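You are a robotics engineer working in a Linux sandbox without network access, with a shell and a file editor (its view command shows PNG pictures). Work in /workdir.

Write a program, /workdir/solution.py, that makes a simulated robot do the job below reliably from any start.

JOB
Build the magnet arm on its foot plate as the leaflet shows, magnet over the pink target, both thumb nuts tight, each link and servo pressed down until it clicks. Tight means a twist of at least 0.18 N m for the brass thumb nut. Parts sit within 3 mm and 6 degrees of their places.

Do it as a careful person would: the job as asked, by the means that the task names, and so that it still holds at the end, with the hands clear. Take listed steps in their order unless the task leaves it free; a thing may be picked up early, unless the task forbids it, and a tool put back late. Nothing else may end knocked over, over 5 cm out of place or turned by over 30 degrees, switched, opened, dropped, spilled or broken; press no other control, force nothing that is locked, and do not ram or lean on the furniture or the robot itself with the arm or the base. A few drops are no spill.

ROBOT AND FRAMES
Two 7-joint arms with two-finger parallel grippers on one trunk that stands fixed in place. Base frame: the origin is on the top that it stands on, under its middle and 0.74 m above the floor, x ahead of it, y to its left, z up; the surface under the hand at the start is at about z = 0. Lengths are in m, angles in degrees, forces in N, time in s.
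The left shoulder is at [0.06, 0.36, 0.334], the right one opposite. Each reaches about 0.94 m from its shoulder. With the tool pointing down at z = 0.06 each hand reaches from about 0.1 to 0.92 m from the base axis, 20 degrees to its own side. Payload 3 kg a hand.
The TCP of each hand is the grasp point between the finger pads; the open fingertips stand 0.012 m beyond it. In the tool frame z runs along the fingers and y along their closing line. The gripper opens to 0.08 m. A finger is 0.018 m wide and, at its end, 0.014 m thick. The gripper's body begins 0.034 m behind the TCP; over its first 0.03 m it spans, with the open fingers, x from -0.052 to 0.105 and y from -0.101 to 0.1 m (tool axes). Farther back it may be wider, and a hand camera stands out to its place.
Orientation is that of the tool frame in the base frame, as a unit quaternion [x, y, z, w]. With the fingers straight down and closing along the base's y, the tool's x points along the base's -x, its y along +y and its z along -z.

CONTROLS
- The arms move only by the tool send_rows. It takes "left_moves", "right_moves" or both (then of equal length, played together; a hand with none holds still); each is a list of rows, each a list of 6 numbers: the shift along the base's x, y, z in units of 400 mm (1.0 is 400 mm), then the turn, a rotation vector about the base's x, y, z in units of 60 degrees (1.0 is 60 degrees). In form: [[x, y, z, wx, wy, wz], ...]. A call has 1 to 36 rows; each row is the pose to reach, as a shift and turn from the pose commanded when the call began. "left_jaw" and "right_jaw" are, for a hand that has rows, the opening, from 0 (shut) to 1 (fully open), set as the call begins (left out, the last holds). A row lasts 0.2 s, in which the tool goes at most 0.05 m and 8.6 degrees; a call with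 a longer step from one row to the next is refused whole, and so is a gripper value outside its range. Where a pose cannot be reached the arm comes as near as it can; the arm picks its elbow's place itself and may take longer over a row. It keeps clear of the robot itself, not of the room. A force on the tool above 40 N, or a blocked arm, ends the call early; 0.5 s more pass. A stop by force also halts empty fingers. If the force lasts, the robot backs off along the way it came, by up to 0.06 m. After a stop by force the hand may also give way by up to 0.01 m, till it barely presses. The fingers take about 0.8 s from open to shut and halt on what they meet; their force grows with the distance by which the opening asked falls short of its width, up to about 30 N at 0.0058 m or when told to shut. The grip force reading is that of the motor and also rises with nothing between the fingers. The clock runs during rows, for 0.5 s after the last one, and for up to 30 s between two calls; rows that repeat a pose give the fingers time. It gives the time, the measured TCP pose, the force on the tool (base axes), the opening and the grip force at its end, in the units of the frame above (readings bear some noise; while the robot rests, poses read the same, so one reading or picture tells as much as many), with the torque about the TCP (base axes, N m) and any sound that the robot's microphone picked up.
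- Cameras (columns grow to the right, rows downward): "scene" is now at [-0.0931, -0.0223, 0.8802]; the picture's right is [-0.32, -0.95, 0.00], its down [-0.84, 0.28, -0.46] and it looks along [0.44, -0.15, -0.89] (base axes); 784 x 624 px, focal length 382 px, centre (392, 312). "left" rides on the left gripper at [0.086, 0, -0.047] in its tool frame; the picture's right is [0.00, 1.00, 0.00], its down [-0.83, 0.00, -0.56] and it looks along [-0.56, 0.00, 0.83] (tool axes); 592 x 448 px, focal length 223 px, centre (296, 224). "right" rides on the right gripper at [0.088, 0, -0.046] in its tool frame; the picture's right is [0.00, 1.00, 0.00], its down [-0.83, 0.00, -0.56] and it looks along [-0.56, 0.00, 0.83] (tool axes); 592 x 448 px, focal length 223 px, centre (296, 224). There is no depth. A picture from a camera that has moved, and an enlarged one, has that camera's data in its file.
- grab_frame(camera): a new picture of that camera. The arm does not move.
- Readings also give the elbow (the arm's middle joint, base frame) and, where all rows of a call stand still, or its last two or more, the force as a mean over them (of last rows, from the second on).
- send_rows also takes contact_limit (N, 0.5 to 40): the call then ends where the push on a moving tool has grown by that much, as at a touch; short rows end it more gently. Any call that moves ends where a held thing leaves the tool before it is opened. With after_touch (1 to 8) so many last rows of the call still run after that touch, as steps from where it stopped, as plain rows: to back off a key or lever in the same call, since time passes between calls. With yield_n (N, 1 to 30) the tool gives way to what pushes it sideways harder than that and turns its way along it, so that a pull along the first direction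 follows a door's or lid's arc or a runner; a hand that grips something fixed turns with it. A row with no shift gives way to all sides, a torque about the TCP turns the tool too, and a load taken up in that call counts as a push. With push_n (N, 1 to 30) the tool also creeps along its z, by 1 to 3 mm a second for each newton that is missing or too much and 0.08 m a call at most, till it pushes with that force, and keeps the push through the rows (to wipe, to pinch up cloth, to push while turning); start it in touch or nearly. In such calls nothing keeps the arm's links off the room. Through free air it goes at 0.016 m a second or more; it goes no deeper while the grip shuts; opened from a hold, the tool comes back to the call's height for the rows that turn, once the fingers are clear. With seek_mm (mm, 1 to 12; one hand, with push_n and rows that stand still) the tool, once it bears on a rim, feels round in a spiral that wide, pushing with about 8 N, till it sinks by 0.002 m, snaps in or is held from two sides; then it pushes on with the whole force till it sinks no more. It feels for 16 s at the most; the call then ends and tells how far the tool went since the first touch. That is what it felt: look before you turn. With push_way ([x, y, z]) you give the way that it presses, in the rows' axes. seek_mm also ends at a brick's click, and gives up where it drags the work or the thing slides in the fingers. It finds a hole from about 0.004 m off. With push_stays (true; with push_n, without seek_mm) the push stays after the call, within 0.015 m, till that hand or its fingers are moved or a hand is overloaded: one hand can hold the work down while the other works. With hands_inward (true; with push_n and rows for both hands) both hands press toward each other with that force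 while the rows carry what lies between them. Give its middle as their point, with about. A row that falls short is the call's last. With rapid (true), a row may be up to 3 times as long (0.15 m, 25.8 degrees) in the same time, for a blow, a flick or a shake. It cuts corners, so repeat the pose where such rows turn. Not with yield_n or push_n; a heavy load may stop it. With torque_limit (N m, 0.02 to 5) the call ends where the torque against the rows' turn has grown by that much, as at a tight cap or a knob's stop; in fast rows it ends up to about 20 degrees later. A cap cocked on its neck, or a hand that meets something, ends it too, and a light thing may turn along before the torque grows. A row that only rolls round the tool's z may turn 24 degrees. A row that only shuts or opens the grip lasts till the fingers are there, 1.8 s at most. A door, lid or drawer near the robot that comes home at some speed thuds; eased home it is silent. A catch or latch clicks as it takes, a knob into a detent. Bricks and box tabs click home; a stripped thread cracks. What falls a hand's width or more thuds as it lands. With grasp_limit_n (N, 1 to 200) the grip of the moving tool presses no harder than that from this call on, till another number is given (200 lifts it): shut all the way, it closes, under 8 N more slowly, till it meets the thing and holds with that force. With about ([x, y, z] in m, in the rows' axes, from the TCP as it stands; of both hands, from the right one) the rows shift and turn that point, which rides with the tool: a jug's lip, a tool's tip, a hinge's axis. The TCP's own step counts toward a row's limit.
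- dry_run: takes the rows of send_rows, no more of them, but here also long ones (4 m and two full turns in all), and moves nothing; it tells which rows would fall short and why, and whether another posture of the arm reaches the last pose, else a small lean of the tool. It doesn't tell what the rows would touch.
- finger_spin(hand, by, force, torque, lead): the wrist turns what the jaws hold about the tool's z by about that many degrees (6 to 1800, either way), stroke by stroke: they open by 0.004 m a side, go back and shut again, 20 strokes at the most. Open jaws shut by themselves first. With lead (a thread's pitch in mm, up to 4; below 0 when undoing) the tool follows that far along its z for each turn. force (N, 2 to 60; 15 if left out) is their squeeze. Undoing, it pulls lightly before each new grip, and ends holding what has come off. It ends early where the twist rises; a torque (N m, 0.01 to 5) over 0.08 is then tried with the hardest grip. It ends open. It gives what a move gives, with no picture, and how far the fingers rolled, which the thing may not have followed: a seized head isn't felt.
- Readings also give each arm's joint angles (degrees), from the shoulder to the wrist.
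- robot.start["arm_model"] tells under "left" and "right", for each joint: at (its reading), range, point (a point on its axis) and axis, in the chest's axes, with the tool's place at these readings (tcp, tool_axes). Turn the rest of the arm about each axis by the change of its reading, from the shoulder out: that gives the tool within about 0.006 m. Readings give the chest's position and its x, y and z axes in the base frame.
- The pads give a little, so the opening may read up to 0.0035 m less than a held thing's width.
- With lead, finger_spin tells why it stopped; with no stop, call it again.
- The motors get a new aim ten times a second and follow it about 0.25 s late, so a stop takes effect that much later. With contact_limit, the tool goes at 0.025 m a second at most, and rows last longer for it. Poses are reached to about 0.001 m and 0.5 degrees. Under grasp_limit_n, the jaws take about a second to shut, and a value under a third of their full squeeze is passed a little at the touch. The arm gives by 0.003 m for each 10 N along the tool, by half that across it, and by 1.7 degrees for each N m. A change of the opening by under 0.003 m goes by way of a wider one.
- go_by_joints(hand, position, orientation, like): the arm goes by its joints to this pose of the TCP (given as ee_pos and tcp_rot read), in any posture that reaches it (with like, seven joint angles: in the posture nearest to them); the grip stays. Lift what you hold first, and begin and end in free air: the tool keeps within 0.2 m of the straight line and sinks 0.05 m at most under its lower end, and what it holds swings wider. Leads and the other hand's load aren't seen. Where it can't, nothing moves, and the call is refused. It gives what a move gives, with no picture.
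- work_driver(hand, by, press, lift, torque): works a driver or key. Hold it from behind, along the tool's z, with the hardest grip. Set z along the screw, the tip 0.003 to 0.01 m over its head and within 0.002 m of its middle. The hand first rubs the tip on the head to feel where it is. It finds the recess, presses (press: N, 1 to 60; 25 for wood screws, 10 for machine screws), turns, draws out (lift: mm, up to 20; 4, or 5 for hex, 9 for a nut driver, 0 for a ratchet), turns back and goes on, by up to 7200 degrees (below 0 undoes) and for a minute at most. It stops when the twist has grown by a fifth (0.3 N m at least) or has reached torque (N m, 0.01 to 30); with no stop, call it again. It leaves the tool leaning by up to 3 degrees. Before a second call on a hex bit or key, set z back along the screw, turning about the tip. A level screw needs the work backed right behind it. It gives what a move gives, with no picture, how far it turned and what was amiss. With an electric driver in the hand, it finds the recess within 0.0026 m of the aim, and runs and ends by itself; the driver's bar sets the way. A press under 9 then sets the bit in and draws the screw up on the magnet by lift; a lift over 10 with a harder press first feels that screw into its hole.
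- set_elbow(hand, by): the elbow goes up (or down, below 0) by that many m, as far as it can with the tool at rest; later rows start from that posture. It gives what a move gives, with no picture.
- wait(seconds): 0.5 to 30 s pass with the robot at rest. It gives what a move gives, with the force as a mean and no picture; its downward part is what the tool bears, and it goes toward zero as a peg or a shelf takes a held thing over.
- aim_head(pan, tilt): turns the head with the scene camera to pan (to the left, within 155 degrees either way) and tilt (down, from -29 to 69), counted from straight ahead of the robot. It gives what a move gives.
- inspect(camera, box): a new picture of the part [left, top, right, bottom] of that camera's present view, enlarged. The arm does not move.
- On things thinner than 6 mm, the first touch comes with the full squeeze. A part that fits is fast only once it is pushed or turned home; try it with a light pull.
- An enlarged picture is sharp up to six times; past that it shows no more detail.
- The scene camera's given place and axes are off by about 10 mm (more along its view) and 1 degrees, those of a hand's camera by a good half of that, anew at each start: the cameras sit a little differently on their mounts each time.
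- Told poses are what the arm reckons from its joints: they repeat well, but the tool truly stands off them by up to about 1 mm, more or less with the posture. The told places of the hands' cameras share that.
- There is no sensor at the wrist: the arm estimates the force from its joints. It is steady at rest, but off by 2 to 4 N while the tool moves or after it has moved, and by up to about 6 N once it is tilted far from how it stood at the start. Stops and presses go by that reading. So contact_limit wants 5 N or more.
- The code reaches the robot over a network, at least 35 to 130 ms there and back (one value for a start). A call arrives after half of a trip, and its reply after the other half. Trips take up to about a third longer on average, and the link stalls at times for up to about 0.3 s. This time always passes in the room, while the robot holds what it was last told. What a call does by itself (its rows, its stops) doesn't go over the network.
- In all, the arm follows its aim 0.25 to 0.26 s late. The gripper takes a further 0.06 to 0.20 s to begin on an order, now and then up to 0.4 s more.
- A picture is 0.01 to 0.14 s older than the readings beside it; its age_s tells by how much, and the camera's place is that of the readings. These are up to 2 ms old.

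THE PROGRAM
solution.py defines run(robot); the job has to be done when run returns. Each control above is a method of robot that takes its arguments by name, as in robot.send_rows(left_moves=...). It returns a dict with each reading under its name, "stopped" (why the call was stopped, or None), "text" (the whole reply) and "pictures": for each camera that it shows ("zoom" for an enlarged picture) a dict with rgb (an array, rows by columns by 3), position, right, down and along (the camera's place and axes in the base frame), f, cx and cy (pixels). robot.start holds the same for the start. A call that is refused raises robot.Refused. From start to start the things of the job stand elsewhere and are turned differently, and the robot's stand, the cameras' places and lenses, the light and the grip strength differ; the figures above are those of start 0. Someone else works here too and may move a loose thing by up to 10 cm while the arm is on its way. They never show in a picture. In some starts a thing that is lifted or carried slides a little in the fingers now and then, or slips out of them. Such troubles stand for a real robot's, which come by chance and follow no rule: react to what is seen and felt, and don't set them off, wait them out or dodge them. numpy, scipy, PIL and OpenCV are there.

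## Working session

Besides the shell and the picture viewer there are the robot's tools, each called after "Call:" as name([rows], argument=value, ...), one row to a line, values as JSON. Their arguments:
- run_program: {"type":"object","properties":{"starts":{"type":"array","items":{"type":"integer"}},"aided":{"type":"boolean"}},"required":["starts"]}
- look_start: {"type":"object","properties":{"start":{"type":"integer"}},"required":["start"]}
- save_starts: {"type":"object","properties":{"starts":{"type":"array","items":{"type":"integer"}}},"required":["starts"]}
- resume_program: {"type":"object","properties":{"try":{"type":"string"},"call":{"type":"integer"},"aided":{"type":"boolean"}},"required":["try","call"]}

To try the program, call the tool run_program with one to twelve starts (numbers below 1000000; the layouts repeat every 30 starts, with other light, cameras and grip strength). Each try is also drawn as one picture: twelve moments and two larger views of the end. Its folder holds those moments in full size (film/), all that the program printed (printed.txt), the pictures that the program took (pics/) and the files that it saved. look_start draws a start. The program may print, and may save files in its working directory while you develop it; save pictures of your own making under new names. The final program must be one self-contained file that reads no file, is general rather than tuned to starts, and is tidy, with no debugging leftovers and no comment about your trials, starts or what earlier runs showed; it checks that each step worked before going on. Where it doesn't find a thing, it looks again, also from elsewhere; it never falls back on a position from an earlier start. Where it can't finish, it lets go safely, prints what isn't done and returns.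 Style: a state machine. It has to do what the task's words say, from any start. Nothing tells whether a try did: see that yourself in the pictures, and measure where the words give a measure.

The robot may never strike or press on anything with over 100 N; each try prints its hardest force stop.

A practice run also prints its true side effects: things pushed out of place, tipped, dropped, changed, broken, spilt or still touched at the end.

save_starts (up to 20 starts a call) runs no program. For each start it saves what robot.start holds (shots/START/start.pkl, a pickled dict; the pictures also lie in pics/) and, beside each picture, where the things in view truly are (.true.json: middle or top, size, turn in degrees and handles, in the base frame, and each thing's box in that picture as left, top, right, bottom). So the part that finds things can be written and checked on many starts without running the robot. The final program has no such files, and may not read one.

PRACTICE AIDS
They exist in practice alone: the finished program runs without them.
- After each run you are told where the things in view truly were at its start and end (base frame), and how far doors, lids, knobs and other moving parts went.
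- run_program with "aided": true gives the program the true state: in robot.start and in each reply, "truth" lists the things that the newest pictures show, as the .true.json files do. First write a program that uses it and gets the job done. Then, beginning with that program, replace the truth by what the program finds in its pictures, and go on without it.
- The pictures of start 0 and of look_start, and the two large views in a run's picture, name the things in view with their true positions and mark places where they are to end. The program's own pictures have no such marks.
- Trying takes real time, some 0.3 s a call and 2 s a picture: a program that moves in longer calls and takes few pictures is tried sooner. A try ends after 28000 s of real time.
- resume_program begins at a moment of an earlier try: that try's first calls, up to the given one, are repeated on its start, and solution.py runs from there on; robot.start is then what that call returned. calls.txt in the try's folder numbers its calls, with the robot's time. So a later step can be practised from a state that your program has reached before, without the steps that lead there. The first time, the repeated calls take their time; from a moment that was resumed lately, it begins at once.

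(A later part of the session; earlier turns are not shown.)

```bash
cd /workdir; cat src/0_doc.txt; for f in src/a_* src/b_* src/c_* src/d_*; do echo "#### $f"; cat $f; done
```

```text
"""Builds the magnet arm on its foot plate.

A state machine (Job) surveys the table, calibrates the cameras on the foot plate and then takes the parts
one by one, in the leaflet's order: it plans a hand and a grip, measures the part and its seat by fitting
edge models to close-up pictures, inserts it, presses or tightens it and looks whether it sits.
Whatever goes wrong leads to RECOVER, which backs out, looks again and plans anew.
"""
#### src/a_geometry.py
import math
from collections import Counter
from contextlib import suppress
from dataclasses import dataclass, field, replace
from enum import Enum, auto
from functools import cache, cached_property, partial
from itertools import islice, product

import cv2
import numpy as np
from scipy.ndimage import correlate1d
from scipy.optimize import least_squares
from scipy.spatial import ConvexHull, cKDTree
from scipy.spatial.distance import cdist
from scipy.spatial.transform import Rotation

MM = 0.001
UP = np.array([0.0, 0.0, 1.0])
SIDES = {"left": 1, "right": -1}
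class Debug:  #D
    def __getattr__(self, name): return lambda *a, **k: None  #D
DEV = [Debug()]  #D


# ---------------------------------------------------------------- rigid motions

def frame(position=(0, 0, 0), rotation=None):
    """A pose as a 4 x 4 matrix."""
    pose = np.eye(4)
    pose[:3, 3] = position
    if rotation is not None:
        pose[:3, :3] = rotation
    return pose


def turn(axis, degrees):
    """A pose that turns about the axis 'x', 'y' or 'z'."""
    return frame(rotation=Rotation.from_euler(axis, degrees, degrees=True).as_matrix())


def twist(six):
    """The pose for a shift and a rotation vector."""
    return frame(six[:3], Rotation.from_rotvec(six[3:]).as_matrix())


def untwist(pose):
    return np.r_[pose[:3, 3], Rotation.from_matrix(pose[:3, :3]).as_rotvec()]


def inverse(pose):
    return frame(-pose[:3, :3].T @ pose[:3, 3], pose[:3, :3].T)


def carry(pose, points):
    """Points given in the frame `pose`, in the frame around it."""
    return np.asarray(points, float) @ pose[:3, :3].T + pose[:3, 3]


def raised(pose, height):
    return frame(height * UP) @ pose


def backed(pose, distance):
    """A tool pose drawn back along its fingers."""
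    return pose @ frame(-distance * UP)


def heading(pose):
    """Direction of a pose's x axis on the table, in degrees."""
    return math.degrees(math.atan2(pose[1, 0], pose[0, 0]))


def tilt(pose):
    """Angle between a pose's z axis and the vertical, in degrees."""
    return math.degrees(math.acos(min(1.0, max(-1.0, pose[2, 2]))))


def lean(tool):
    """Angle between a tool's fingers and straight down, in degrees."""
    return 180 - tilt(tool)


def gap(a, b):
    """Distance (m) and angle (degrees) between two poses."""
    six = untwist(inverse(a) @ b)
    return np.linalg.norm(six[:3]), math.degrees(np.linalg.norm(six[3:]))


def unit(vectors):
    vectors = np.asarray(vectors, float)
    return vectors / np.maximum(np.linalg.norm(vectors, axis=-1, keepdims=True), 1e-12)


def dot(a, b):
    return np.sum(a * b, axis=-1)


def tool_down(position, yaw):
    """A tool pose with the fingers straight down and the camera's side toward `yaw`."""
    return frame(position) @ turn("z", yaw) @ turn("x", 180)


def level(pose):
    """The upright pose at the same place and heading."""
    return frame(pose[:3, 3]) @ turn("z", heading(pose))


def thinned(points, spacing):
    """The numbers of the first points in each cell of a grid."""
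    cells = np.floor(points / spacing).astype(np.int64) @ 4099 ** np.arange(points.shape[1])
    return np.unique(cells, return_index=True)[1]


#### src/b_kinematics.py
# ---------------------------------------------------------------- kinematics

def spin(axis, angles):
    """Rotation matrices about one axis, for an array of angles (radians)."""
    x, y, z = axis
    k = np.array([(0, -z, y), (z, 0, -x), (-y, x, 0)])
    angles = np.asarray(angles)[..., None, None]
    return np.eye(3) + np.sin(angles) * k + (1 - np.cos(angles)) * (k @ k)


def rotate(matrices, vectors):
    return (matrices @ vectors[..., None])[..., 0]


def angle_about(axis, a, b):
    """The turn about `axis` that takes direction a to direction b."""
    return np.arctan2(dot(np.cross(a, b), axis), dot(a, b) - dot(a, axis) * dot(b, axis))


def two_angles(first, second, a, b, branch):
    """Turns about two square axes with spin(first) spin(second) a = b; nan where none exist."""
    along_first, along_second = dot(b, first), dot(a, second)
    with np.errstate(invalid="ignore"):
        across = branch * np.sqrt(dot(a, a) - along_first ** 2 - along_second ** 2)
    between = (along_first[..., None] * first + along_second[..., None] * second
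               + across[..., None] * np.cross(first, second))
    return angle_about(first, between, b), angle_about(second, a, between)


class Kinematics:
    """One arm's joints, from the model that the robot reports. Angles are in degrees."""

    def __init__(self, model, chest):
        self.zero = np.array(model["at"])
        self.low, self.high = np.array(model["range"]).T
        self.point = carry(chest, model["point"])
        self.axis = unit(np.array(model["axis"]) @ chest[:3, :3].T)
        self.tool = chest @ frame(model["tcp"], np.array(model["tool_axes"]).T)
        self.shoulder = self.point[0]

    def chain(self, joints):
        """For postures (n x 7): the joints' places and axes (n x 7 x 3), and the tool poses (n x 4 x 4)."""
        angles = np.radians(np.atleast_2d(joints) - self.zero)
        moved = np.tile(np.eye(4), (len(angles), 1, 1))
        places, axes = [], []
        for k in range(7):
            places.append(moved[:, :3, :3] @ self.point[k] + moved[:, :3, 3])
            axes.append(moved[:, :3, :3] @ self.axis[k])
            step = np.tile(np.eye(4), (len(angles), 1, 1))
            step[:, :3, :3] = spin(self.axis[k], angles[:, k])
            step[:, :3, 3] = self.point[k] - step[:, :3, :3] @ self.point[k]
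            moved = moved @ step
        return np.stack(places, 1), np.stack(axes, 1), moved @ self.tool

    def pose(self, joints):
        return self.chain(joints)[2][0]

    def glide(self, joints, pose):
        """The postures that the least joint motion leads to when the tool goes straight to a pose,
        and which of them get there."""
        joints = np.atleast_2d(joints)
        for steps_left in (3, 2, 1, 1, 1):
            places, axes, tools = self.chain(joints)
            slopes = np.concatenate([np.cross(axes, tools[:, None, :3, 3] - places), axes], 2)
            turns = Rotation.from_matrix(pose[:3, :3] @ tools[:, :3, :3].transpose(0, 2, 1)).as_rotvec()
            error = np.c_[pose[:3, 3] - tools[:, :3, 3], turns]
            normal = slopes.transpose(0, 2, 1) @ slopes + 1e-5 * np.eye(6)
            joints = joints + np.degrees(slopes @ np.linalg.solve(normal, error[..., None]))[..., 0] / steps_left
        return joints, np.linalg.norm(error, axis=1) < 0.003

    def postures(self, pose):
        """Postures within the joints' ranges that reach a pose, sampled along the last joint."""
        axis, shoulder, elbow, wrist = self.axis, self.shoulder, self.point[3], self.point[4]
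        whole = pose @ inverse(self.tool)
        a7 = np.radians(np.arange(self.low[6] + 1, self.high[6], 2.0) - self.zero[6])
        back7 = spin(axis[6], -a7)
        reach = carry(whole, rotate(back7, wrist - self.point[6]) + self.point[6]) - shoulder
        upper, fore = shoulder - elbow, wrist - elbow
        cosine = (dot(upper, upper) + dot(fore, fore) - dot(reach, reach)) / (
            2 * np.linalg.norm(upper) * np.linalg.norm(fore))
        straight = angle_about(axis[3], fore, upper)
        with np.errstate(invalid="ignore"):
            a4 = straight - np.sign(straight) * np.arccos(cosine)
        turn4 = spin(axis[3], a4)
        before = rotate(turn4.transpose(0, 2, 1), upper) + elbow - wrist
        unturned = whole[:3, :3] @ back7
        after = rotate(unturned.transpose(0, 2, 1), -reach)
        found = []
        for wrist_branch in (1, -1):
            a5, a6 = two_angles(axis[4], axis[5], after, before, wrist_branch)
            ball = unturned @ (turn4 @ spin(axis[4], a5) @ spin(axis[5], a6)).transpose(0, 2, 1)
            for shoulder_branch in (1, -1):
                third = np.broadcast_to(axis[2], reach.shape)
                a1, a2 = two_angles(axis[0], axis[1], third, ball @ axis[2], shoulder_branch)
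                rest = (spin(axis[0], a1) @ spin(axis[1], a2)).transpose(0, 2, 1) @ ball
                a3 = angle_about(axis[2], axis[1], rest @ axis[1])
                found.append(np.stack([a1, a2, a3, a4, a5, a6, a7], 1))
        joints = np.degrees(np.concatenate(found)) + self.zero
        joints = joints[np.isfinite(joints).all(1)]
        joints = (joints - self.low) % 360 + self.low
        return joints[(joints < self.high).all(1)]


#### src/c_shapes.py
# ---------------------------------------------------------------- shapes

def ring(radius, x=0.0, y=0.0, sides=28, phase=0.0):
    angles = np.radians(phase) + np.arange(sides) * 2 * np.pi / sides
    return np.c_[x + radius * np.cos(angles), y + radius * np.sin(angles)]


def arc(radius, x, y, first, last, steps=5):
    angles = np.radians(np.linspace(first, last, steps + 1))
    return np.c_[x + radius * np.cos(angles), y + radius * np.sin(angles)]


def span(x0, x1, y0, y1, corners=(0, 0, 0, 0)):
    """A rectangle; `corners` are radii, counter-clockwise from (x1, y1)."""
    pieces = []
    for k, (x, y, sx, sy) in enumerate(((x1, y1, 1, 1), (x0, y1, -1, 1), (x0, y0, -1, -1), (x1, y0, 1, -1))):
        r = corners[k]
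        pieces.append(arc(r, x - sx * r, y - sy * r, 90 * k, 90 * k + 90) if r else [[x, y]])
    return np.concatenate(pieces).astype(float)


def oblong(length, width, x=0.0, radius=0):
    return span(x - length / 2, x + length / 2, -width / 2, width / 2, (radius,) * 4)


class Prism:
    """An outline with holes (mm), drawn out along one axis. `soft` is its edges' radius."""

    ORDER = {"z": [0, 1, 2], "y": [0, 2, 1], "x": [1, 2, 0]}

    def __init__(self, paint, outline, low, high, axis="z", holes=(), soft=0.0):
        self.paint, self.soft = paint, soft * MM
        self.low, self.high = sorted((low * MM, high * MM))
        self.axes = np.eye(3)[self.ORDER[axis]]
        self.loops = [np.asarray(outline) * MM] + [np.asarray(hole)[::-1] * MM for hole in holes]
        self.a = np.concatenate(self.loops)
        self.b = np.concatenate([np.roll(loop, -1, 0) for loop in self.loops])
        self.before = np.concatenate([np.roll(loop, 1, 0) for loop in self.loops])

    def lift(self, flat, height):
        return np.c_[flat, np.full(len(flat), height)] @ self.axes

    def corners(self):
        return np.r_[self.lift(self.loops[0], self.low), self.lift(self.loops[0], self.high)]

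    def covers(self, flat):
        x, y = flat[:, :1], flat[:, 1:2]
        (ax, ay), (bx, by) = self.a.T, self.b.T
        straddles = (ay > y) != (by > y)
        left = x < ax + (y - ay) * (bx - ax) / np.where(by == ay, 1.0, by - ay)
        return (straddles & left).sum(1) % 2 == 1

    def contains(self, points):
        local = points @ self.axes.T
        return (local[:, 2] > self.low) & (local[:, 2] < self.high) & self.covers(local)

    def hides(self, points, eye):
        """Which points are hidden from the eye by this prism."""
        start = points @ self.axes.T
        ray = self.axes @ eye - start
        with np.errstate(divide="ignore", invalid="ignore"):
            near = (np.r_[self.a.min(0), self.low] - start) / ray
            far = (np.r_[self.a.max(0), self.high] - start) / ray
            enter, leave = np.minimum(near, far).max(1), np.maximum(near, far).min(1)
            hidden = (enter <= leave) & (leave > 0) & (enter < 1)
            start, ray, side = start[hidden], ray[hidden], self.b - self.a
            dx, dy = self.a[:, 0] - start[:, :1], self.a[:, 1] - start[:, 1:2]
            cross = ray[:, :1] * side[:, 1] - ray[:, 1:2] * side[:, 0]
            t = (dx * side[:, 1] - dy * side[:, 0]) / cross
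            s = (dx * ray[:, 1:2] - dy * ray[:, :1]) / cross
            z = start[:, 2:] + t * ray[:, 2:]
            hit = ((t > 0) & (s >= 0) & (s <= 1) & (z > self.low) & (z < self.high)).any(1)
            for height in (self.low, self.high):
                t = (height - start[:, 2]) / ray[:, 2]
                hit |= (t > 0) & self.covers(start + t[:, None] * ray)
        hidden[hidden] = hit
        return hidden

    def edges(self):
        """Rows of: the two ends, the two faces' normals, edge radius, and whether the faces meet smoothly."""
        def outward(a, b):
            return self.lift(unit(b - a)[:, ::-1] * (1, -1), 0.0)

        side, previous = outward(self.a, self.b), outward(self.before, self.a)
        axis, none = np.tile(self.axes[2], (len(side), 1)), np.zeros(len(side))
        smooth = dot(side, previous) > 0.88
        convex = dot(previous, self.lift(self.b - self.a, 0.0)) < 0
        rims = [np.c_[self.lift(self.a, height), self.lift(self.b, height), side, sign * axis, none + self.soft, none]
                for height, sign in ((self.low, -1), (self.high, 1))]
        uprights = np.c_[self.lift(self.a, self.low), self.lift(self.a, self.high), side, previous,
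                         self.soft * (convex & ~smooth), smooth]
        return np.concatenate(rims + [uprights])

    def skin(self, step):
        """Points just outside the faces."""
        def ticks(low, high):
            count = math.ceil((high - low) / step)
            return low + (np.arange(count) + 0.5) * (high - low) / count

        flat = np.stack(np.meshgrid(*map(ticks, self.a.min(0), self.a.max(0))), -1).reshape(-1, 2)
        flat = flat[self.covers(flat)]
        rim = np.concatenate([a + np.outer(ticks(0, math.dist(a, b)), unit(b - a))
                              + 0.03 * MM * unit(b - a)[::-1] * (1, -1) for a, b in zip(self.a, self.b)])
        return np.concatenate([self.lift(flat, self.low - 0.03 * MM), self.lift(flat, self.high + 0.03 * MM)]
                              + [self.lift(rim, height) for height in ticks(self.low, self.high)])


class Shape:
    """A union of prisms, with painted points on its skin and points along the edges that a camera can see."""

    STEP = 0.7 * MM

    def __init__(self, *prisms, grain=2 * MM):
        self.prisms = prisms
        self.corners = np.concatenate([prism.corners() for prism in prisms])
        self.low, self.high = self.corners.min(0), self.corners.max(0)
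        self.middle = (self.low + self.high) / 2
        self.radius = np.linalg.norm(self.corners - self.middle, axis=1).max()
        table = np.concatenate([prism.edges() for prism in prisms])
        counts = np.maximum(1, np.round(np.linalg.norm(table[:, 3:6] - table[:, :3], axis=1) / self.STEP)).astype(int)
        self.edge = np.repeat(np.arange(len(table)), counts)
        self.share = np.concatenate([(np.arange(n) + 0.5) / n for n in counts])
< truncated lines 349-422 >
..._y + 0.1, "y"),
        Prism("steel", span(*label), -length / 2 - 0.1, length / 2 + 0.1, "x"))


def thumb_nut(rim):
    return Shape(Prism("yellow", ring(6.5), 0, 5, holes=[ring(2.8, sides=20)], soft=0.5),
                 Prism("yellow", rim, 5, 16, holes=[ring(2.8, sides=20)]))


@dataclass(eq=False)
class Grip:
    """The tool's pose in a part's frame, the width between the pads, how much less it is liked,
    and whether the part can be seated with it or only moved about on the table.
    A loose grip does not lie flat on the part's faces and only serves to tug it along."""
    pose: np.ndarray
    width: float
    cost: float
    seats: bool
    loose: bool = False

    @property
    def opening(self):
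        return min(self.width + 11 * MM, 0.08)


PAD = frame((0, 0, 4 * MM))


def grips(x, z, width, yaws, cost=0.0, seats=True, angles=(0, 15, -15, 30, -30, 45, -45)):
    """Grips from above, straight and leaning about the closing line with the fingertips no lower."""
    found = []
    for angle in angles:
        lift = 8 * (math.cos(math.radians(angle)) - 1) + 9 * abs(math.sin(math.radians(angle)))
        found += [Grip(tool_down((x * MM, 0, (z + lift) * MM), yaw) @ PAD @ turn("y", angle) @ inverse(PAD),
                       width * MM, cost, seats) for yaw in yaws]
    return found


def pinches(x, z, width, yaws, cost=0.0, seats=True, face=0):
    """Grips from all round a closing line, with that line in the middle of the pads or nearer their ends.
    Where the faces reach `face` mm around the line, the pads may also stay that much short of it."""
    offsets = [(0, 0), (0, 4), (4, 4), (-4, 4)] + [(aside, face) for aside in (0, 6, -6) if face]
    return [Grip(tool_down((x * MM, 0, z * MM), yaw) @ turn("y", angle) @ frame(-PAD[:3, 3] - (aside * MM, 0, back * MM)),
                 width * MM, cost + abs(aside) / 3 + back / 2, seats)
            for yaw, angle, (aside, back) in product(yaws, range(0, 360, 15), offsets)]


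@dataclass
class Goal:
    """Where a thing is brought, where it then comes to lie, and how much less that is liked.
    A part that slides home by its own weight may be let go `short` of its seat."""
    pose: np.ndarray
    settled: np.ndarray
    cost: float = 0.0
    short: float = 0.0

    def moved(self, motion):
        return Goal(motion @ self.pose, motion @ self.settled, self.cost)


ALONG, ACROSS, ANY_WAY = (0, 180), (90, 270), range(0, 360, 30)


@dataclass(eq=False)
class Kind:
    """A kind of thing. Its frame stands on its foot; `folds` is how often it repeats in a turn.
    `grips` are for when it stands, `pinch_lines` for when it has fallen over."""
    name: str
    paint: str
    folds: int
    shape: Shape
    grips: list = ()
    pinch_lines: list = ()

    @property
    def round(self):
        return self.folds > 4

    def alike(self, pose):
        """Poses in which the thing looks and fits the same."""
        count = min(self.folds, 12)
        return [pose @ turn("z", 360 * k / count) for k in range(count)]

    def grounded(self, pose, floor=0.0):
        """A pose moved up or down until the thing touches a floor."""
        return raised(pose, floor - carry(pose, self.shape.corners)[:, 2].min())

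    @cached_property
    def centre(self):
        return self.shape.skin.mean(0)

    @cached_property
    def pinches(self):
        """The grips from all round that keep the gripper clear of the thing itself."""
        own = spheres(self.shape.cloud, 0)
        return [grip for line in self.pinch_lines for grip in pinches(*line) if all(
            gripper_room(backed(grip.pose, back), grip.width + 3 * MM, own) > 0.5 * MM for back in (0, 0.015))]

    @cached_property
    def rests(self):
        """The ways in which the thing can lie on the table, the least tilted first."""
        faces, found = ConvexHull(self.shape.corners).equations, []
        heights = -(faces[:, :3] @ self.centre + faces[:, 3])
        for face, height in sorted(zip(faces, heights), key=lambda pair: pair[1]):
            stable = height < heights[faces[:, :3] @ face[:3] > 0.96].min() + 0.1 * MM
            stable &= (faces[:, :3] @ (self.centre + height * face[:3]) + faces[:, 3]).max() < 0.3 * MM
            slope, yaw = math.degrees(math.acos(np.clip(-face[2], -1, 1))), math.degrees(math.atan2(face[1], face[0]))
            rest = raised(turn("y", slope) @ turn("z", 0 if self.round or abs(face[2]) > 0.999 else -yaw), -face[3])
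            if stable and height < 6 * self.shape.high[1] and all(
                    pose[2, :3] @ rest[2, :3] < 0.9 for other in found for pose in self.alike(other)):
                found.append(rest)
        return sorted(found, key=tilt)

    @cache
    def landing(self, grip, number):
        """How a thing held with a grip is let go over the origin so that it comes to lie in one of its rests:
        flat if the gripper clears the table so, else on an edge over which it tips back. None if it cannot be."""
        for tip, rest in product((0, 10, -10, 20, -20, 30, -30, 45, -45), self.alike(self.rests[number])):
            if abs((rest @ grip.pose)[2, 1]) < 0.2 and lean(rest @ grip.pose @ turn("y", tip)) < 65:
                rest = frame(-carry(rest, self.shape.middle) * (1, 1, 0)) @ rest
                edge = carry(rest, self.shape.corners)
                tipped = [twist(np.r_[0, 0, 0, math.radians(share * tip) * (rest @ grip.pose)[:3, 1]]) for share in (1, 1.4, 1.7)]
                edge = edge[carry(tipped[0], edge)[:, 2].argmin()]
                tipped = [self.grounded(frame(edge) @ pose @ frame(-edge) @ rest) for pose in tipped]
                rising = np.diff([carry(pose, self.centre)[2] for pose in tipped]).min() >= 0
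                if rising and table_room(tipped[0] @ grip.pose, grip.opening) > MM:
                    return Goal(tipped[0], rest, abs(tip) / 5)
        return None

    @cached_property
    def twins(self):
        """The turns about its middle after which the thing takes about the same room."""
        size, found = self.shape.high - self.shape.low, []
        for rotation in sorted(Rotation.create_group("O").as_matrix(), key=lambda matrix: -matrix.trace()):
            twin = frame(self.shape.middle - rotation @ self.shape.middle, rotation)
            if np.abs(np.abs(rotation) @ size - size).max() < 9 * MM and all(
                    gap(pose, twin)[1] > 35 for other in found for pose in self.alike(other)):
                found.append(twin)
        return found


PLATE = Kind("foot plate", "pink", 1, Shape(
    Prism("wood", span(-72, 172.2, -49.9, 49.9), 0, 12, soft=0.4),
    Prism("pink", ring(24.1, 137.3, sides=48), 12, 12.1, holes=[ring(15.2, 137.3, sides=48)]),
    Prism("pink", ring(6, 137.3), 12, 12.1),
    *[Prism("yellow", ring(6.2, x, sides=6, phase=30), 12, 45.4) for x in (-43, 43)],
    *[Prism("steel", ring(2.5, x, sides=16), 45.4, 57.7, soft=1) for x in (-43, 43)],
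    *[Prism("steel", ring(4.3, x, y, 16), 12, 12.7, soft=0.3) for x in (-62.3, 162.4) for y in (-40.1, 40.1)]))

CARD = Kind("leaflet", "white", 1, Shape(
    Prism("white", [(0, 0), (193, 0), (135, 265)], -210, 210, "x"), grain=6 * MM))

BLOCK = Kind("wood block", "wood", 4, Shape(Prism("wood", oblong(50, 50), 0, 50, holes=[ring(3.4, sides=16)])))

BASE_SERVO = Kind("base servo", "black", 2, Shape(
    Prism("black", oblong(46, 32), 0, 38, soft=0.9),
    Prism("black", oblong(104.2, 22, radius=5.2), 32.5, 36, holes=[ring(2.8, x, sides=20) for x in (-43, 43)]),
    Prism("steel", ring(11.1), 38, 40.1),
    Prism("steel", oblong(14, 8), 40.1, 47, soft=0.8),
), grips(0, 27, 32, ALONG) + grips(0, 38, 32, ALONG, cost=2) + grips(0, 53, 14, ACROSS, cost=9),
    [(0, 26, 32, ALONG), (0, 12, 32, ALONG, 2), (0, 14, 46, ACROSS, 2, False, 13)])

NUT = Kind("brass thumb nut", "yellow", 18, thumb_nut(ring(1, sides=36) * np.tile([[13.1], [12.4]], (18, 1))),
           grips(0, 17.5, 26, ANY_WAY, angles=[0]) + grips(0, 17.5, 26, ANY_WAY, seats=False, angles=[-40, -20, 20, 40]),
           [(0, 10.5, 26, ANY_WAY, 0, False), (0, 8.5, 26, ANY_WAY, 1, False)])

TURNTABLE = Kind("grey turntable", "grey", 2, Shape(
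    Prism("grey", ring(27.5, sides=40), 0, 9, holes=[oblong(14.7, 8.7)]),
    Prism("grey", oblong(42.3, 34.2), 9, 21, holes=[oblong(37.3, 29.3)]),
), grips(0, 22.5, 34.4, ALONG) + grips(0, 22.5, 42.3, ACROSS, cost=2)
    + grips(0, 14.5, 55, (-45, -25, 25, 45, 135, 155, 205, 225), cost=5),
    [(0, 5.5, 55, ANY_WAY)])

SHOULDER_SERVO = Kind("shoulder servo", "black", 2, joint_servo(36, 28, 52, 38, 18.4, (-11.2, 11.2, 20.6, 32)),
                      grips(0, 40, 36, ACROSS) + grips(0, 40, 36.8, ALONG, cost=3),
                      [(0, 36, 36, ACROSS, 0, True, 10), (0, 16, 36, ACROSS, 2, False, 10), (0, 38, 36.8, ALONG, 2), (0, 14, 28, ALONG, 2, False, 10)])

RED_LINK = Kind("red link", "red", 2, Shape(
    *[Prism("red", notched(-18, 18, 97, 0, 12, (4.2, 4.2)), 14.4 * s, 17.4 * s, "y") for s in (-1, 1)],
    *[Prism("red", oblong(36, 34.8), low, high) for low, high in ((26.3, 30.5), (60.3, 64.3), (94.1, 97))],
    Prism("red", oblong(36, 34.8), 97, 109, holes=[oblong(30.9, 22.9)], soft=0.6),
), grips(0, 100, 34.8, ALONG) + grips(0, 103, 36, ACROSS, cost=1),
    [(0, 98, 34.8, ALONG), (0, 62, 34.8, ALONG), (0, 101, 36, ACROSS), (0, 28, 34.8, ALONG, 2, False),
     (0, 62, 36, ACROSS, 4, False), (0, 28, 36, ACROSS, 5, False)])

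ELBOW_SERVO = Kind("elbow servo", "black", 2, joint_servo(30, 22, 42, 31, 15.5, (-8.1, 8.1, 15.7, 27.1)),
                   grips(0, 31, 30, ACROSS) + grips(0, 31, 31, ALONG, cost=3),
                   [(0, 29, 30, ACROSS, 0, True, 8), (0, 14, 30, ACROSS, 2, False, 8), (0, 31, 31, ALONG, 2),
                    (0, 11, 22, ALONG, 2, False, 8)])

YELLOW_LINK = Kind("yellow link", "yellow", 1, Shape(
    *[Prism("yellow", notched(-71, 71, 24, -41, 10, (4.8, 0)), 11.4 * s, 14.45 * s, "y") for s in (-1, 1)],
    Prism("yellow", oblong(142, 28.9), 21, 24),
    Prism("yellow", oblong(17.8, 11.8, 57), 24, 35.8, soft=0.7),
), grips(-23, 17, 28.8, [180]) + grips(-23, 17, 28.8, [0], cost=2) + grips(-59, 17, 28.8, ALONG, cost=6)
    + grips(10, 17, 28.8, ALONG, seats=False) + grips(40, 24, 28.8, ALONG, cost=3, seats=False)
    + grips(57, 37.5, 17.8, ACROSS, cost=6, seats=False),
    [(-20, 14, 28.8, ALONG), (-60, 14, 28.8, ALONG, 3), (15, 14, 28.8, ALONG, 0, False),
     (55, 14, 28.8, ALONG, 3, False), (57, 32, 17.8, ACROSS, 3, False), (57, 36, 17.8, ACROSS, 5, False)])

BRACKET = Kind("blue magnet bracket", "blue", 1, Shape(
    Prism("blue", span(-34.5, 34.5, -15, 15, (7.9, 0, 0, 7.9)), 0, 12,
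          holes=[oblong(18.9, 12.9, -19.5), ring(9.5, 19.5)]),
), grips(-17, 14.5, 30, ALONG) + grips(0, 14.5, 69, ACROSS, cost=5) + grips(15, 14.5, 30, ALONG, cost=3, seats=False),
    [(-17, 7, 30, ALONG), (15, 7, 30, ALONG, 1, False), (0, 7, 69, ACROSS, 2)])

COIL = Kind("red magnet coil", "red", 360, Shape(
    Prism("white", ring(8.6), 0, 2.7, soft=0.4),
    Prism("red", ring(8.85), 2.7, 42.2),
    Prism("white", ring(13.65), 42.2, 52.6, holes=[ring(3.2, sides=20)], soft=0.4),
), grips(0, 55.5, 27, ANY_WAY), [(0, 48.5, 27, ALONG), (0, 22, 17.7, ANY_WAY, 1, False)])

CORE = Kind("steel magnet core", "steel", 6, Shape(
    Prism("steel", ring(3, sides=20), 0, 75),
    Prism("steel", ring(7.55, sides=6, phase=30), 75, 85.8, soft=0.4),
), grips(0, 88.5, 13.1, range(30, 390, 60)), [(0, 81.5, 14, ALONG), (0, 58, 6, ALONG, 4)])

# From afar the nut's knurl is lost, and the core's shaft mirrors the wood so that only its head stands out.
PLAIN_NUT = Kind(NUT.name, "yellow", 360, thumb_nut(ring(12.8)))
CORE_IN_BLOCK = Kind(CORE.name, "white", 4, Shape(
    *BLOCK.shape.prisms, Prism("wood", ring(3, sides=20), 50, 79), Prism("white", ring(7.1), 79, 89.8)))


class Finish(Enum):
    """What makes a part fast once it is in its seat."""
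    REST = auto()
    CLICK = auto()
    TIGHTEN = auto()


@dataclass(eq=False)
class Step:
    """A step of the leaflet. The part seats at (x, z) of the part of step `on`, after sliding `depth` down,
    and may be pressed with `force` (N) at the most."""
    kind: Kind
    on: int
    x: float
    z: float
    depth: float
    finish: Finish = Finish.REST
    force: float = 5

    @property
    def seat(self):
        return frame((self.x * MM, 0, self.z * MM))


STEPS = (
    Step(PLATE, 0, 0, 0, 0),
    Step(BASE_SERVO, 0, 0, 12.9, 12.5, Finish.REST, 15),
    Step(NUT, 0, -43, 48.9, 10.2, Finish.TIGHTEN),
    Step(NUT, 0, 43, 48.9, 10.2, Finish.TIGHTEN),
    Step(TURNTABLE, 1, 0, 40, 7, Finish.CLICK, 26),
    Step(SHOULDER_SERVO, 4, 0, 9, 12, Finish.CLICK, 26),
    Step(RED_LINK, 5, 0, 26.3, 26, Finish.CLICK, 26),
    Step(ELBOW_SERVO, 6, 0, 97.3, 12, Finish.CLICK, 26),
    Step(YELLOW_LINK, 7, 41, 21, 21, Finish.CLICK, 22),
    Step(BRACKET, 8, 76.5, 24, 12, Finish.CLICK, 14),
    Step(COIL, 9, 19.5, -30.2, 42.2),
    Step(CORE, 10, 0, -21.8, 75),
)


@dataclass(eq=False)
class Thing:
    kind: Kind
    pose: np.ndarray

    @property
    def shape(self):
        return self.kind.shape

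    @property
    def middle(self):
        return carry(self.pose, self.shape.middle)

    @property
    def corners(self):
        return carry(self.pose, self.shape.corners)

    @property
    def upright(self):
        return tilt(self.pose) < 8

    @property
    def grips(self):
        return self.kind.grips if self.upright else self.kind.pinches

    def loose_grips(self, random):
        """Grips from random sides that have some piece of the thing between the pads, the less wedged the better."""
        skin, own = carry(self.pose, self.shape.skin), spheres(carry(self.pose, self.shape.cloud), 0)
        for spot, (yaw, swing, roll) in zip(random.choice(skin, 1500), random.uniform((0, -55, -30), (360, 55, 30), (1500, 3))):
            pose, width = tool_down(spot, yaw) @ turn("y", swing) @ turn("x", roll) @ inverse(PAD), 0.0
            for _ in range(3):
                pose = raised(pose, max(0, MM - finger_heights(pose, width + 11 * MM)[0]))
                x, y, z = carry(inverse(pose), skin).T / MM
                held, near = y[(np.abs(x) < 7) & (z < 9.5) & (z > -10)], y[(np.abs(x) < 11) & (z < 13)]
                if not len(held):
                    break
                pose, width = pose @ frame((0, (near.min() + near.max()) / 2 * MM, 0)), np.ptp(near) * MM
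            else:
                wedge = np.ptp(near) - np.ptp(held)
                if wedge < 7 and 4 * MM < width < 0.072 and gripper_room(pose, width + 4 * MM, own) > 0:
                    yield Grip(inverse(self.pose) @ pose, width, wedge + abs(roll) / 10, False, True)

    def laid(self):
        """The thing itself. If it is round and has fallen over, its frame is turned so that its y axis is level."""
        if self.kind.round and 8 <= tilt(self.pose) <= 172:
            self.pose = self.pose @ turn("z", math.degrees(math.atan2(-self.pose[2, 1], -self.pose[2, 0])))
        return self
```

```bash
cd /workdir; sed -n 125,181p src/c_shapes.py; sed -n 1,22p src/d_parts.py; cat src/e_fitting.py src/f_body.py
```

```text
        skins = [prism.skin(grain) for prism in prisms]
        skins = [skin[self.paints_at(skin) == ""] for skin in skins]
        self.skin = np.concatenate(skins)
        self.paints = np.repeat([prism.paint for prism in prisms], list(map(len, skins)))
        cloud = np.r_[self.points, self.skin]
        self.cloud = cloud[thinned(cloud, 2.5 * grain)]

    def keep(self, chosen):
        self.edge, self.share = self.edge[chosen], self.share[chosen]
        rows = self.table[self.edge]
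        self.points = rows[:, :3] + self.share[:, None] * (rows[:, 3:6] - rows[:, :3])
        self.tangents = unit(rows[:, 3:6] - rows[:, :3])
        self.first, self.second = rows[:, 6:9], rows[:, 9:12]
        self.soft, self.smooth = rows[:, 12], rows[:, 13] > 0

    def paints_at(self, points):
        paints = np.full(len(points), "", object)
        for prism in self.prisms:
            paints[prism.contains(points)] = prism.paint
        return paints

    def creases(self):
        """Which edge points are neither buried nor on a flat seam between prisms of one paint."""
        self.keep(slice(None))
        across = np.where(self.smooth[:, None], np.cross(self.first, self.tangents), self.second)
        around = np.stack([self.paints_at(self.points + 0.04 * MM * (i * self.first + j * across))
                           for i in (1, -1) for j in (1, -1)], 1)
        solid = (around != "").sum(1)
        kinds = np.array([len(set(row) - {""}) for row in around])
        self.inset = solid > 1
        wanted = (solid < 4) & (self.smooth | (solid != 2) | (kinds > 1))
        self.table[self.edge[wanted & self.inset & ~self.smooth], 12] = 0.0
        return wanted

    def hides(self, points, eye):
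        hidden = np.zeros(len(points), bool)
        for prism in self.prisms:
            hidden[~hidden] = prism.hides(points[~hidden], eye)
        return hidden

    def seen_from(self, eye, every=1):
        """The edge points visible from an eye (own frame): their numbers and places."""
        chosen = np.arange(0, len(self.points), every)
        sight = unit(eye - self.points[chosen])
        one, two = dot(sight, self.first[chosen]), dot(sight, self.second[chosen])
        outline = one * two < 0
        wanted = outline | (~self.smooth[chosen] & (np.minimum(one, two) > 0))
        chosen, sight, outline = chosen[wanted], sight[wanted], outline[wanted]
        bisector = self.first[chosen] + self.second[chosen]
        clear = ~self.hides(self.points[chosen] + 0.25 * MM * sight + 0.01 * MM * bisector, eye)
        sideways = unit(np.cross(sight, self.tangents[chosen]))
        sideways *= np.sign(dot(sideways, bisector))[:, None]
        bulge = np.where(outline[:, None], sideways, unit(bisector))
        points = self.points[chosen] + self.soft[chosen, None] * (bulge - bisector)
        return chosen[clear], points[clear]


# ---------------------------------------------------------------- the kit (sizes in mm)

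def notched(x0, x1, top, axle_x, axle_z, corners):
    """A side plate with a slot, open below, for a servo's axle."""
    outline = span(x0, x1, 0, top, (0, 0) + corners)
    slot = np.r_[[[axle_x - 7.4, 0]], arc(7.4, axle_x, axle_z, 180, 0, 10), [[axle_x + 7.4, 0]]]
    return np.r_[outline[:8], slot, outline[8:]]


def joint_servo(length, width, height, axle_z, axle_y, label):
    return Shape(
        Prism("black", oblong(length, width), 0, height, soft=0.9),
        Prism("steel", ring(7, 0, axle_z), -axle_y, axle_y, "y", soft=0.4),
        Prism("black", ring(2.1, 0, axle_z, 16), -axle_y - 0.1, axle_y + 0.1, "y"),
        Prism("steel", span(*label), -length / 2 - 0.1, length / 2 + 0.1, "x"))


def thumb_nut(rim):
    return Shape(Prism("yellow", ring(6.5), 0, 5, holes=[ring(2.8, sides=20)], soft=0.5),
                 Prism("yellow", rim, 5, 16, holes=[ring(2.8, sides=20)]))


# ---------------------------------------------------------------- pictures and pose fitting

class View:
    """A picture with its camera's pose (x right, y down, z along the view)."""

    def __init__(self, picture, correction=np.eye(4)):
        axes = np.array([picture[name] for name in ("right", "down", "along")]).T
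        self.told = frame(picture["position"], Rotation.from_matrix(axes).as_matrix())
        self.pose = self.told @ correction
        self.rgb = picture["rgb"]
        self.f, self.centre = picture["f"], np.array([picture["cx"], picture["cy"]]) - 0.5
        self.size = np.array(self.rgb.shape[1::-1])
        self.smooth = cv2.GaussianBlur(self.rgb.astype(np.float32), (0, 0), 1.0)
        self.brightness = float(np.median(self.smooth[::4, ::4]))

    @property
    def eye(self):
        return self.pose[:3, 3]

    def pixels(self, points):
        local = (np.asarray(points) - self.eye) @ self.pose[:3, :3]
        return self.centre + self.f * local[..., :2] / np.maximum(local[..., 2:], 1e-3)

    def shows(self, pixels, margin=0):
        return ((pixels >= margin) & (pixels < self.size - 1 - margin)).all(-1)

    def scale(self, point):
        """Pixels for each metre at a point."""
        return self.f / max((point - self.eye) @ self.pose[:3, 2], 1e-3)

    def box_around(self, points, margin):
        """The part of this picture, in its own proportions, that shows the points."""
        pixels = np.clip(self.pixels(points), 0, self.size)
        low, high = pixels.min(0), pixels.max(0)
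        extent = high - low + 2 * margin * self.scale(np.mean(points, 0))
        half = self.size * np.clip((extent / self.size).max(), 1 / 6, 1) / 2
        middle = np.clip((low + high) / 2, half, self.size - half)
        return np.r_[middle - half, middle + half]

    def covered(self, things, spheres):
        """The pixels taken by some things and spheres (centre and radius). The plate's board counts as table."""
        mask = np.zeros(self.rgb.shape[:2], np.uint8)
        outlines = [carry(thing.pose, prism.corners()) for thing in things for prism in thing.shape.prisms
                    if prism is not PLATE.shape.prisms[0]]
        globe = unit([way for way in np.ndindex(3, 3, 3) if way != (1, 1, 1)] - np.ones(3)) * 1.05
        for corners in outlines + [sphere[:3] + sphere[3] * globe for sphere in spheres]:
            if ((corners - self.eye) @ self.pose[:3, 2]).min() > 0.01:
                cv2.fillConvexPoly(mask, cv2.convexHull(np.round(self.pixels(corners)).astype(np.int32)), 1)
        return mask


def sample(image, pixels):
    pixels = pixels.astype(np.float32)
    return cv2.remap(image, pixels[..., 0], pixels[..., 1], cv2.INTER_LINEAR, borderMode=cv2.BORDER_REPLICATE)


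def hidden_by(things, points, eye):
    points = points + 0.3 * MM * unit(eye - points)
    hidden = np.zeros(len(points), bool)
    for thing in things:
        back = inverse(thing.pose)
        hidden[~hidden] = thing.shape.hides(carry(back, points[~hidden]), carry(back, eye))
    return hidden


@dataclass
class Fit:
    """A fitted pose; the share of the shape's edges that the picture shows; how firmly they fix the pose;
    and for a round thing, how far it is truly turned from that pose about its own axis."""
    pose: np.ndarray
    score: float = 0.0
    weight: np.ndarray = field(default_factory=lambda: np.zeros((6, 6)))
    count: int = 0  #D
    spin: float = 0.0


class EdgeMatch:
    """A shape's visible edge points in a view, with the picture's edges found across each."""

    def __init__(self, view, shape, pose, reach, blockers=(), most=900):
        every = max(1, int(len(shape.points) / (3 * most)), int(2.5 / (view.scale(pose[:3, 3]) * shape.STEP)))
        chosen, points = shape.seen_from(carry(inverse(pose), view.eye), every)
        world = carry(pose, points)
        wanted = view.shows(view.pixels(world), 3)
        wanted[wanted] = ~hidden_by(blockers, world[wanted], view.eye)
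        self.view, self.chosen, self.points = view, chosen[wanted], points[wanted]
        self.origin = view.pixels(world[wanted])
        step = view.pixels(carry(pose, self.points + 0.1 * MM * shape.tangents[self.chosen])) - self.origin
        self.across = unit(step)[:, ::-1] * (1, -1)
        if len(self.points):
            self.find_edges(int(reach) + 2, unit(step))

    def find_edges(self, reach, along):
        offsets = np.arange(-reach - 1, reach + 2)
        lines = self.origin[:, None] + offsets[:, None] * self.across[:, None]
        taps = [sample(self.view.smooth, lines + shift * along[:, None]) for shift in (-2, 0, 2)]
        profile = sum(taps) / 3
        slope = np.linalg.norm(profile[:, 2:] - profile[:, :-2], axis=2) / 2
        drift = np.linalg.norm(taps[2] - taps[0], axis=2)[:, 2:-2] / 4
        left, mid, right = slope[:, :-2], slope[:, 1:-1], slope[:, 2:]
        peak = (mid > left) & (mid >= right)
        self.offsets = offsets[2:-2] + 0.5 * (left - right) / np.minimum(left - 2 * mid + right, -1e-9) * peak
        faint = 0.02 * (profile[:, 2:-2].mean(2) + 0.25 * self.view.brightness + 5)
        self.strength = peak * mid ** 2 / (mid ** 2 + faint ** 2 + (3 * drift) ** 2)

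    def shifts(self, pose):
        return dot(self.view.pixels(carry(pose, self.points)) - self.origin, self.across)

    def pull(self, pose, width):
        """For each point: how far the picture's edge lies from it (pixels), and how much that counts."""
        apart = self.offsets - self.shifts(pose)[:, None]
        votes = self.strength * np.exp(-0.5 * (apart / width) ** 2)
        total = votes.sum(1)
        return (votes * apart).sum(1) / (total + 1e-9), total / (total + 0.35)

    def slopes(self, pose):
        """Change of each point's shift with a small motion of the shape in its own frame."""
        to_camera = inverse(self.view.pose) @ pose
        local = carry(to_camera, self.points)
        gradient = np.c_[self.across, -dot(self.across, local[:, :2]) / local[:, 2]] * self.view.f / local[:, 2:]
        gradient = gradient @ to_camera[:3, :3]
        return np.c_[gradient, np.cross(self.points, gradient)]

    def score(self, pose, width):
        apart = self.offsets - self.shifts(pose)[:, None]
        return float((self.strength * np.exp(-0.5 * (apart / width) ** 2)).max(1).mean())


def stiffness(pose, shift, tilt, axes=np.eye(3), spinless=False):
    """A prior on a pose: spreads of its shift (mm) and turn (degrees) along `axes`, in its own frame."""
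    own = pose[:3, :3].T @ axes
    prior = np.zeros((6, 6))
    prior[:3, :3] = own @ np.diag((np.array(shift) * MM) ** -2.0) @ own.T
    prior[3:, 3:] = own @ np.diag(np.radians(tilt) ** -2.0) @ own.T
    prior[5, 5] += 1e8 * spinless
    return prior


def fit_pose(view, shape, guess, reach, prior, blockers=(), most=900):
    """Moves a shape until its edges lie on the picture's, searching `reach` metres around the guess."""
    pose, scale = guess, view.scale(carry(guess, shape.middle))
    width = max(reach * scale / 1.5, 1.5)
    widths = list(np.geomspace(width, 1.2, 2 + int(math.log(width / 1.2) / math.log(1.8))))
    for width in widths:
        match = EdgeMatch(view, shape, pose, 3 * width, blockers, most if width < 3 else most // 2)
        if len(match.points) < 15:
            return Fit(guess)
        for _ in range(6):
            error, trust = match.pull(pose, width)
            slopes = match.slopes(pose)
            weight = trust * min(1.0, 60 / len(trust)) / (0.5 * width) ** 2
            normal = slopes.T @ (weight[:, None] * slopes)
            step = np.linalg.solve(normal + prior, slopes.T @ (weight * error) - prior @ untwist(inverse(guess) @ pose))
            pose = pose @ twist(step)
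    return Fit(pose, match.score(pose, max(1.0, 0.2 * MM * scale)), normal, len(trust))


def best_fit(view, kind, guesses, reach, prior, blockers=(), most=900):
    """The best of the fits from some guesses, in doubt an upright one; `prior` gives the prior for each guess.
    A round thing keeps its guess's heading."""
    if kind is NUT and view.scale(guesses[0][:3, 3]) < 4000:
        kind = PLAIN_NUT
    fits = []
    for guess in guesses:
        for phase in (0, 7, -7) if kind is NUT else (0,):
            start = guess @ turn("z", phase)
            fits.append(fit_pose(view, kind.shape, start, reach, prior(start), blockers, most))
            if kind.folds >= 12:
                fits[-1].spin = heading(inverse(guess) @ fits[-1].pose)
                fits[-1].pose = fits[-1].pose @ turn("z", -fits[-1].spin)
    return max(fits, key=lambda fit: fit.score + 0.03 * (tilt(fit.pose) < 8))


# ---------------------------------------------------------------- the robot's body

def spheres(points, radius):
    return np.c_[points, np.full(len(points), radius)]


def rod(a, b, radius):
    return spheres(np.linspace(a, b, 2 + int(math.dist(a, b) / (0.6 * radius))), radius)


MAST = np.r_[rod((0, 0, 0), (0, 0, 0.06), 0.047), rod((-0.03, 0, 0.1), (0.04, 0, 0.1), 0.04),
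             rod((0, 0, 0.1), (-0.12, 0, 0.75), 0.028), [(-0.13, 0, 0.86, 0.13)]]
PARKED = np.array([0.0, -28.5, 0.0, 80.0, 0.0, 128.5, 0.0])
KEEP_OUT = 0.032


def arm_foot(kinematics):
    column = [(0, 0, 0, 76), (0, 0, 35, 73), (0, 0, 70, 67)] + [(0, 0, z, 61) for z in range(100, 340, 25)]
    heel = [(x, y, 15, 62) for x in (-30, -70, -100) for y in (-35, 35)]
    return np.array(column + heel) * MM + np.r_[kinematics.shoulder[:2], 0, 0]


def arm_links(kinematics, joints, opening=0.08):
    """Spheres on an arm, from its shoulder to its fingertips."""
    (shoulder, _, upper, elbow, wrist, _, flange), axes, tool = (result[0] for result in kinematics.chain(joints))
    sideways = 0.065 * axes[1]
    hand = [((0, -0.07, -0.07), (0, 0.07, -0.07), 0.045), ((0.06, 0, -0.07), (0.08, 0, -0.07), 0.035)]
    hand += [((0, side * (opening / 2 + 0.008), 0.003), (0, side * (opening / 2 + 0.018), -0.034), 0.017)
             for side in (-1, 1)]
    return np.concatenate([rod(shoulder - sideways, shoulder + sideways, 0.066), rod(shoulder, upper, 0.07),
                           rod(upper, elbow, 0.075), rod(elbow, wrist, 0.07), rod(wrist, flange, 0.06),
                           rod(flange, carry(tool, (0, 0, -0.1)), 0.055)]
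                          + [rod(*carry(tool, ends), radius) for *ends, radius in hand])


def forearm_balls(places, axes):
    """For many postures: the centres of balls on the arm from above the elbow to the flange, and their radii."""
    upper, elbow, wrist, flange = (places[:, k] for k in (2, 3, 4, 6))
    balls = [(upper, 0.08), (flange, 0.06)] + [(elbow + share * (wrist - elbow), 0.072) for share in np.arange(7) / 6]
    for side in (-1, 1):
        balls += [(elbow + 0.055 * side * axes[:, 3], 0.068), (wrist + 0.07 * side * axes[:, 5], 0.06),
                  (0.7 * wrist + 0.3 * elbow + 0.06 * side * axes[:, 5], 0.04)]
    return np.stack([centre for centre, _ in balls], 1), np.array([radius for _, radius in balls])


def gripper_boxes(opening):
    """Corners of boxes around the gripper's half on the +y side: the finger from its tip up, then the rest."""
    half = opening / MM / 2
    return MM * np.array([((-9, half, -4), (9, half + 15, 12)), ((-11, half, -13), (11, half + 23, -4)),
                          ((-13, half, -34), (13, half + 31, -13)), ((-21, -1, -100), (21, 102, -34)),
                          ((-53, -1, -80), (0, 17, -44)), ((0, -1, -95), (107, 15, -47)),
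                          ((-26, -1, -155), (26, 102, -100)), ((-47, -1, -260), (47, 47, -90))])


class Fingers(Shape):
    """The fingers, somewhat enlarged. They only hide things, so they need no edge points."""

    def __init__(self, opening):
        half = opening / MM / 2 - 1
        self.prisms = [Prism("black", span(-wide, wide, *sorted((side * half, side * (half + thick)))), low, high)
                       for side in (-1, 1) for wide, thick, low, high in ((11, 18, -10, 14), (13, 32, -34, -6))]
        self.prisms.append(Prism("white", oblong(40, 204), -100, -33))
```

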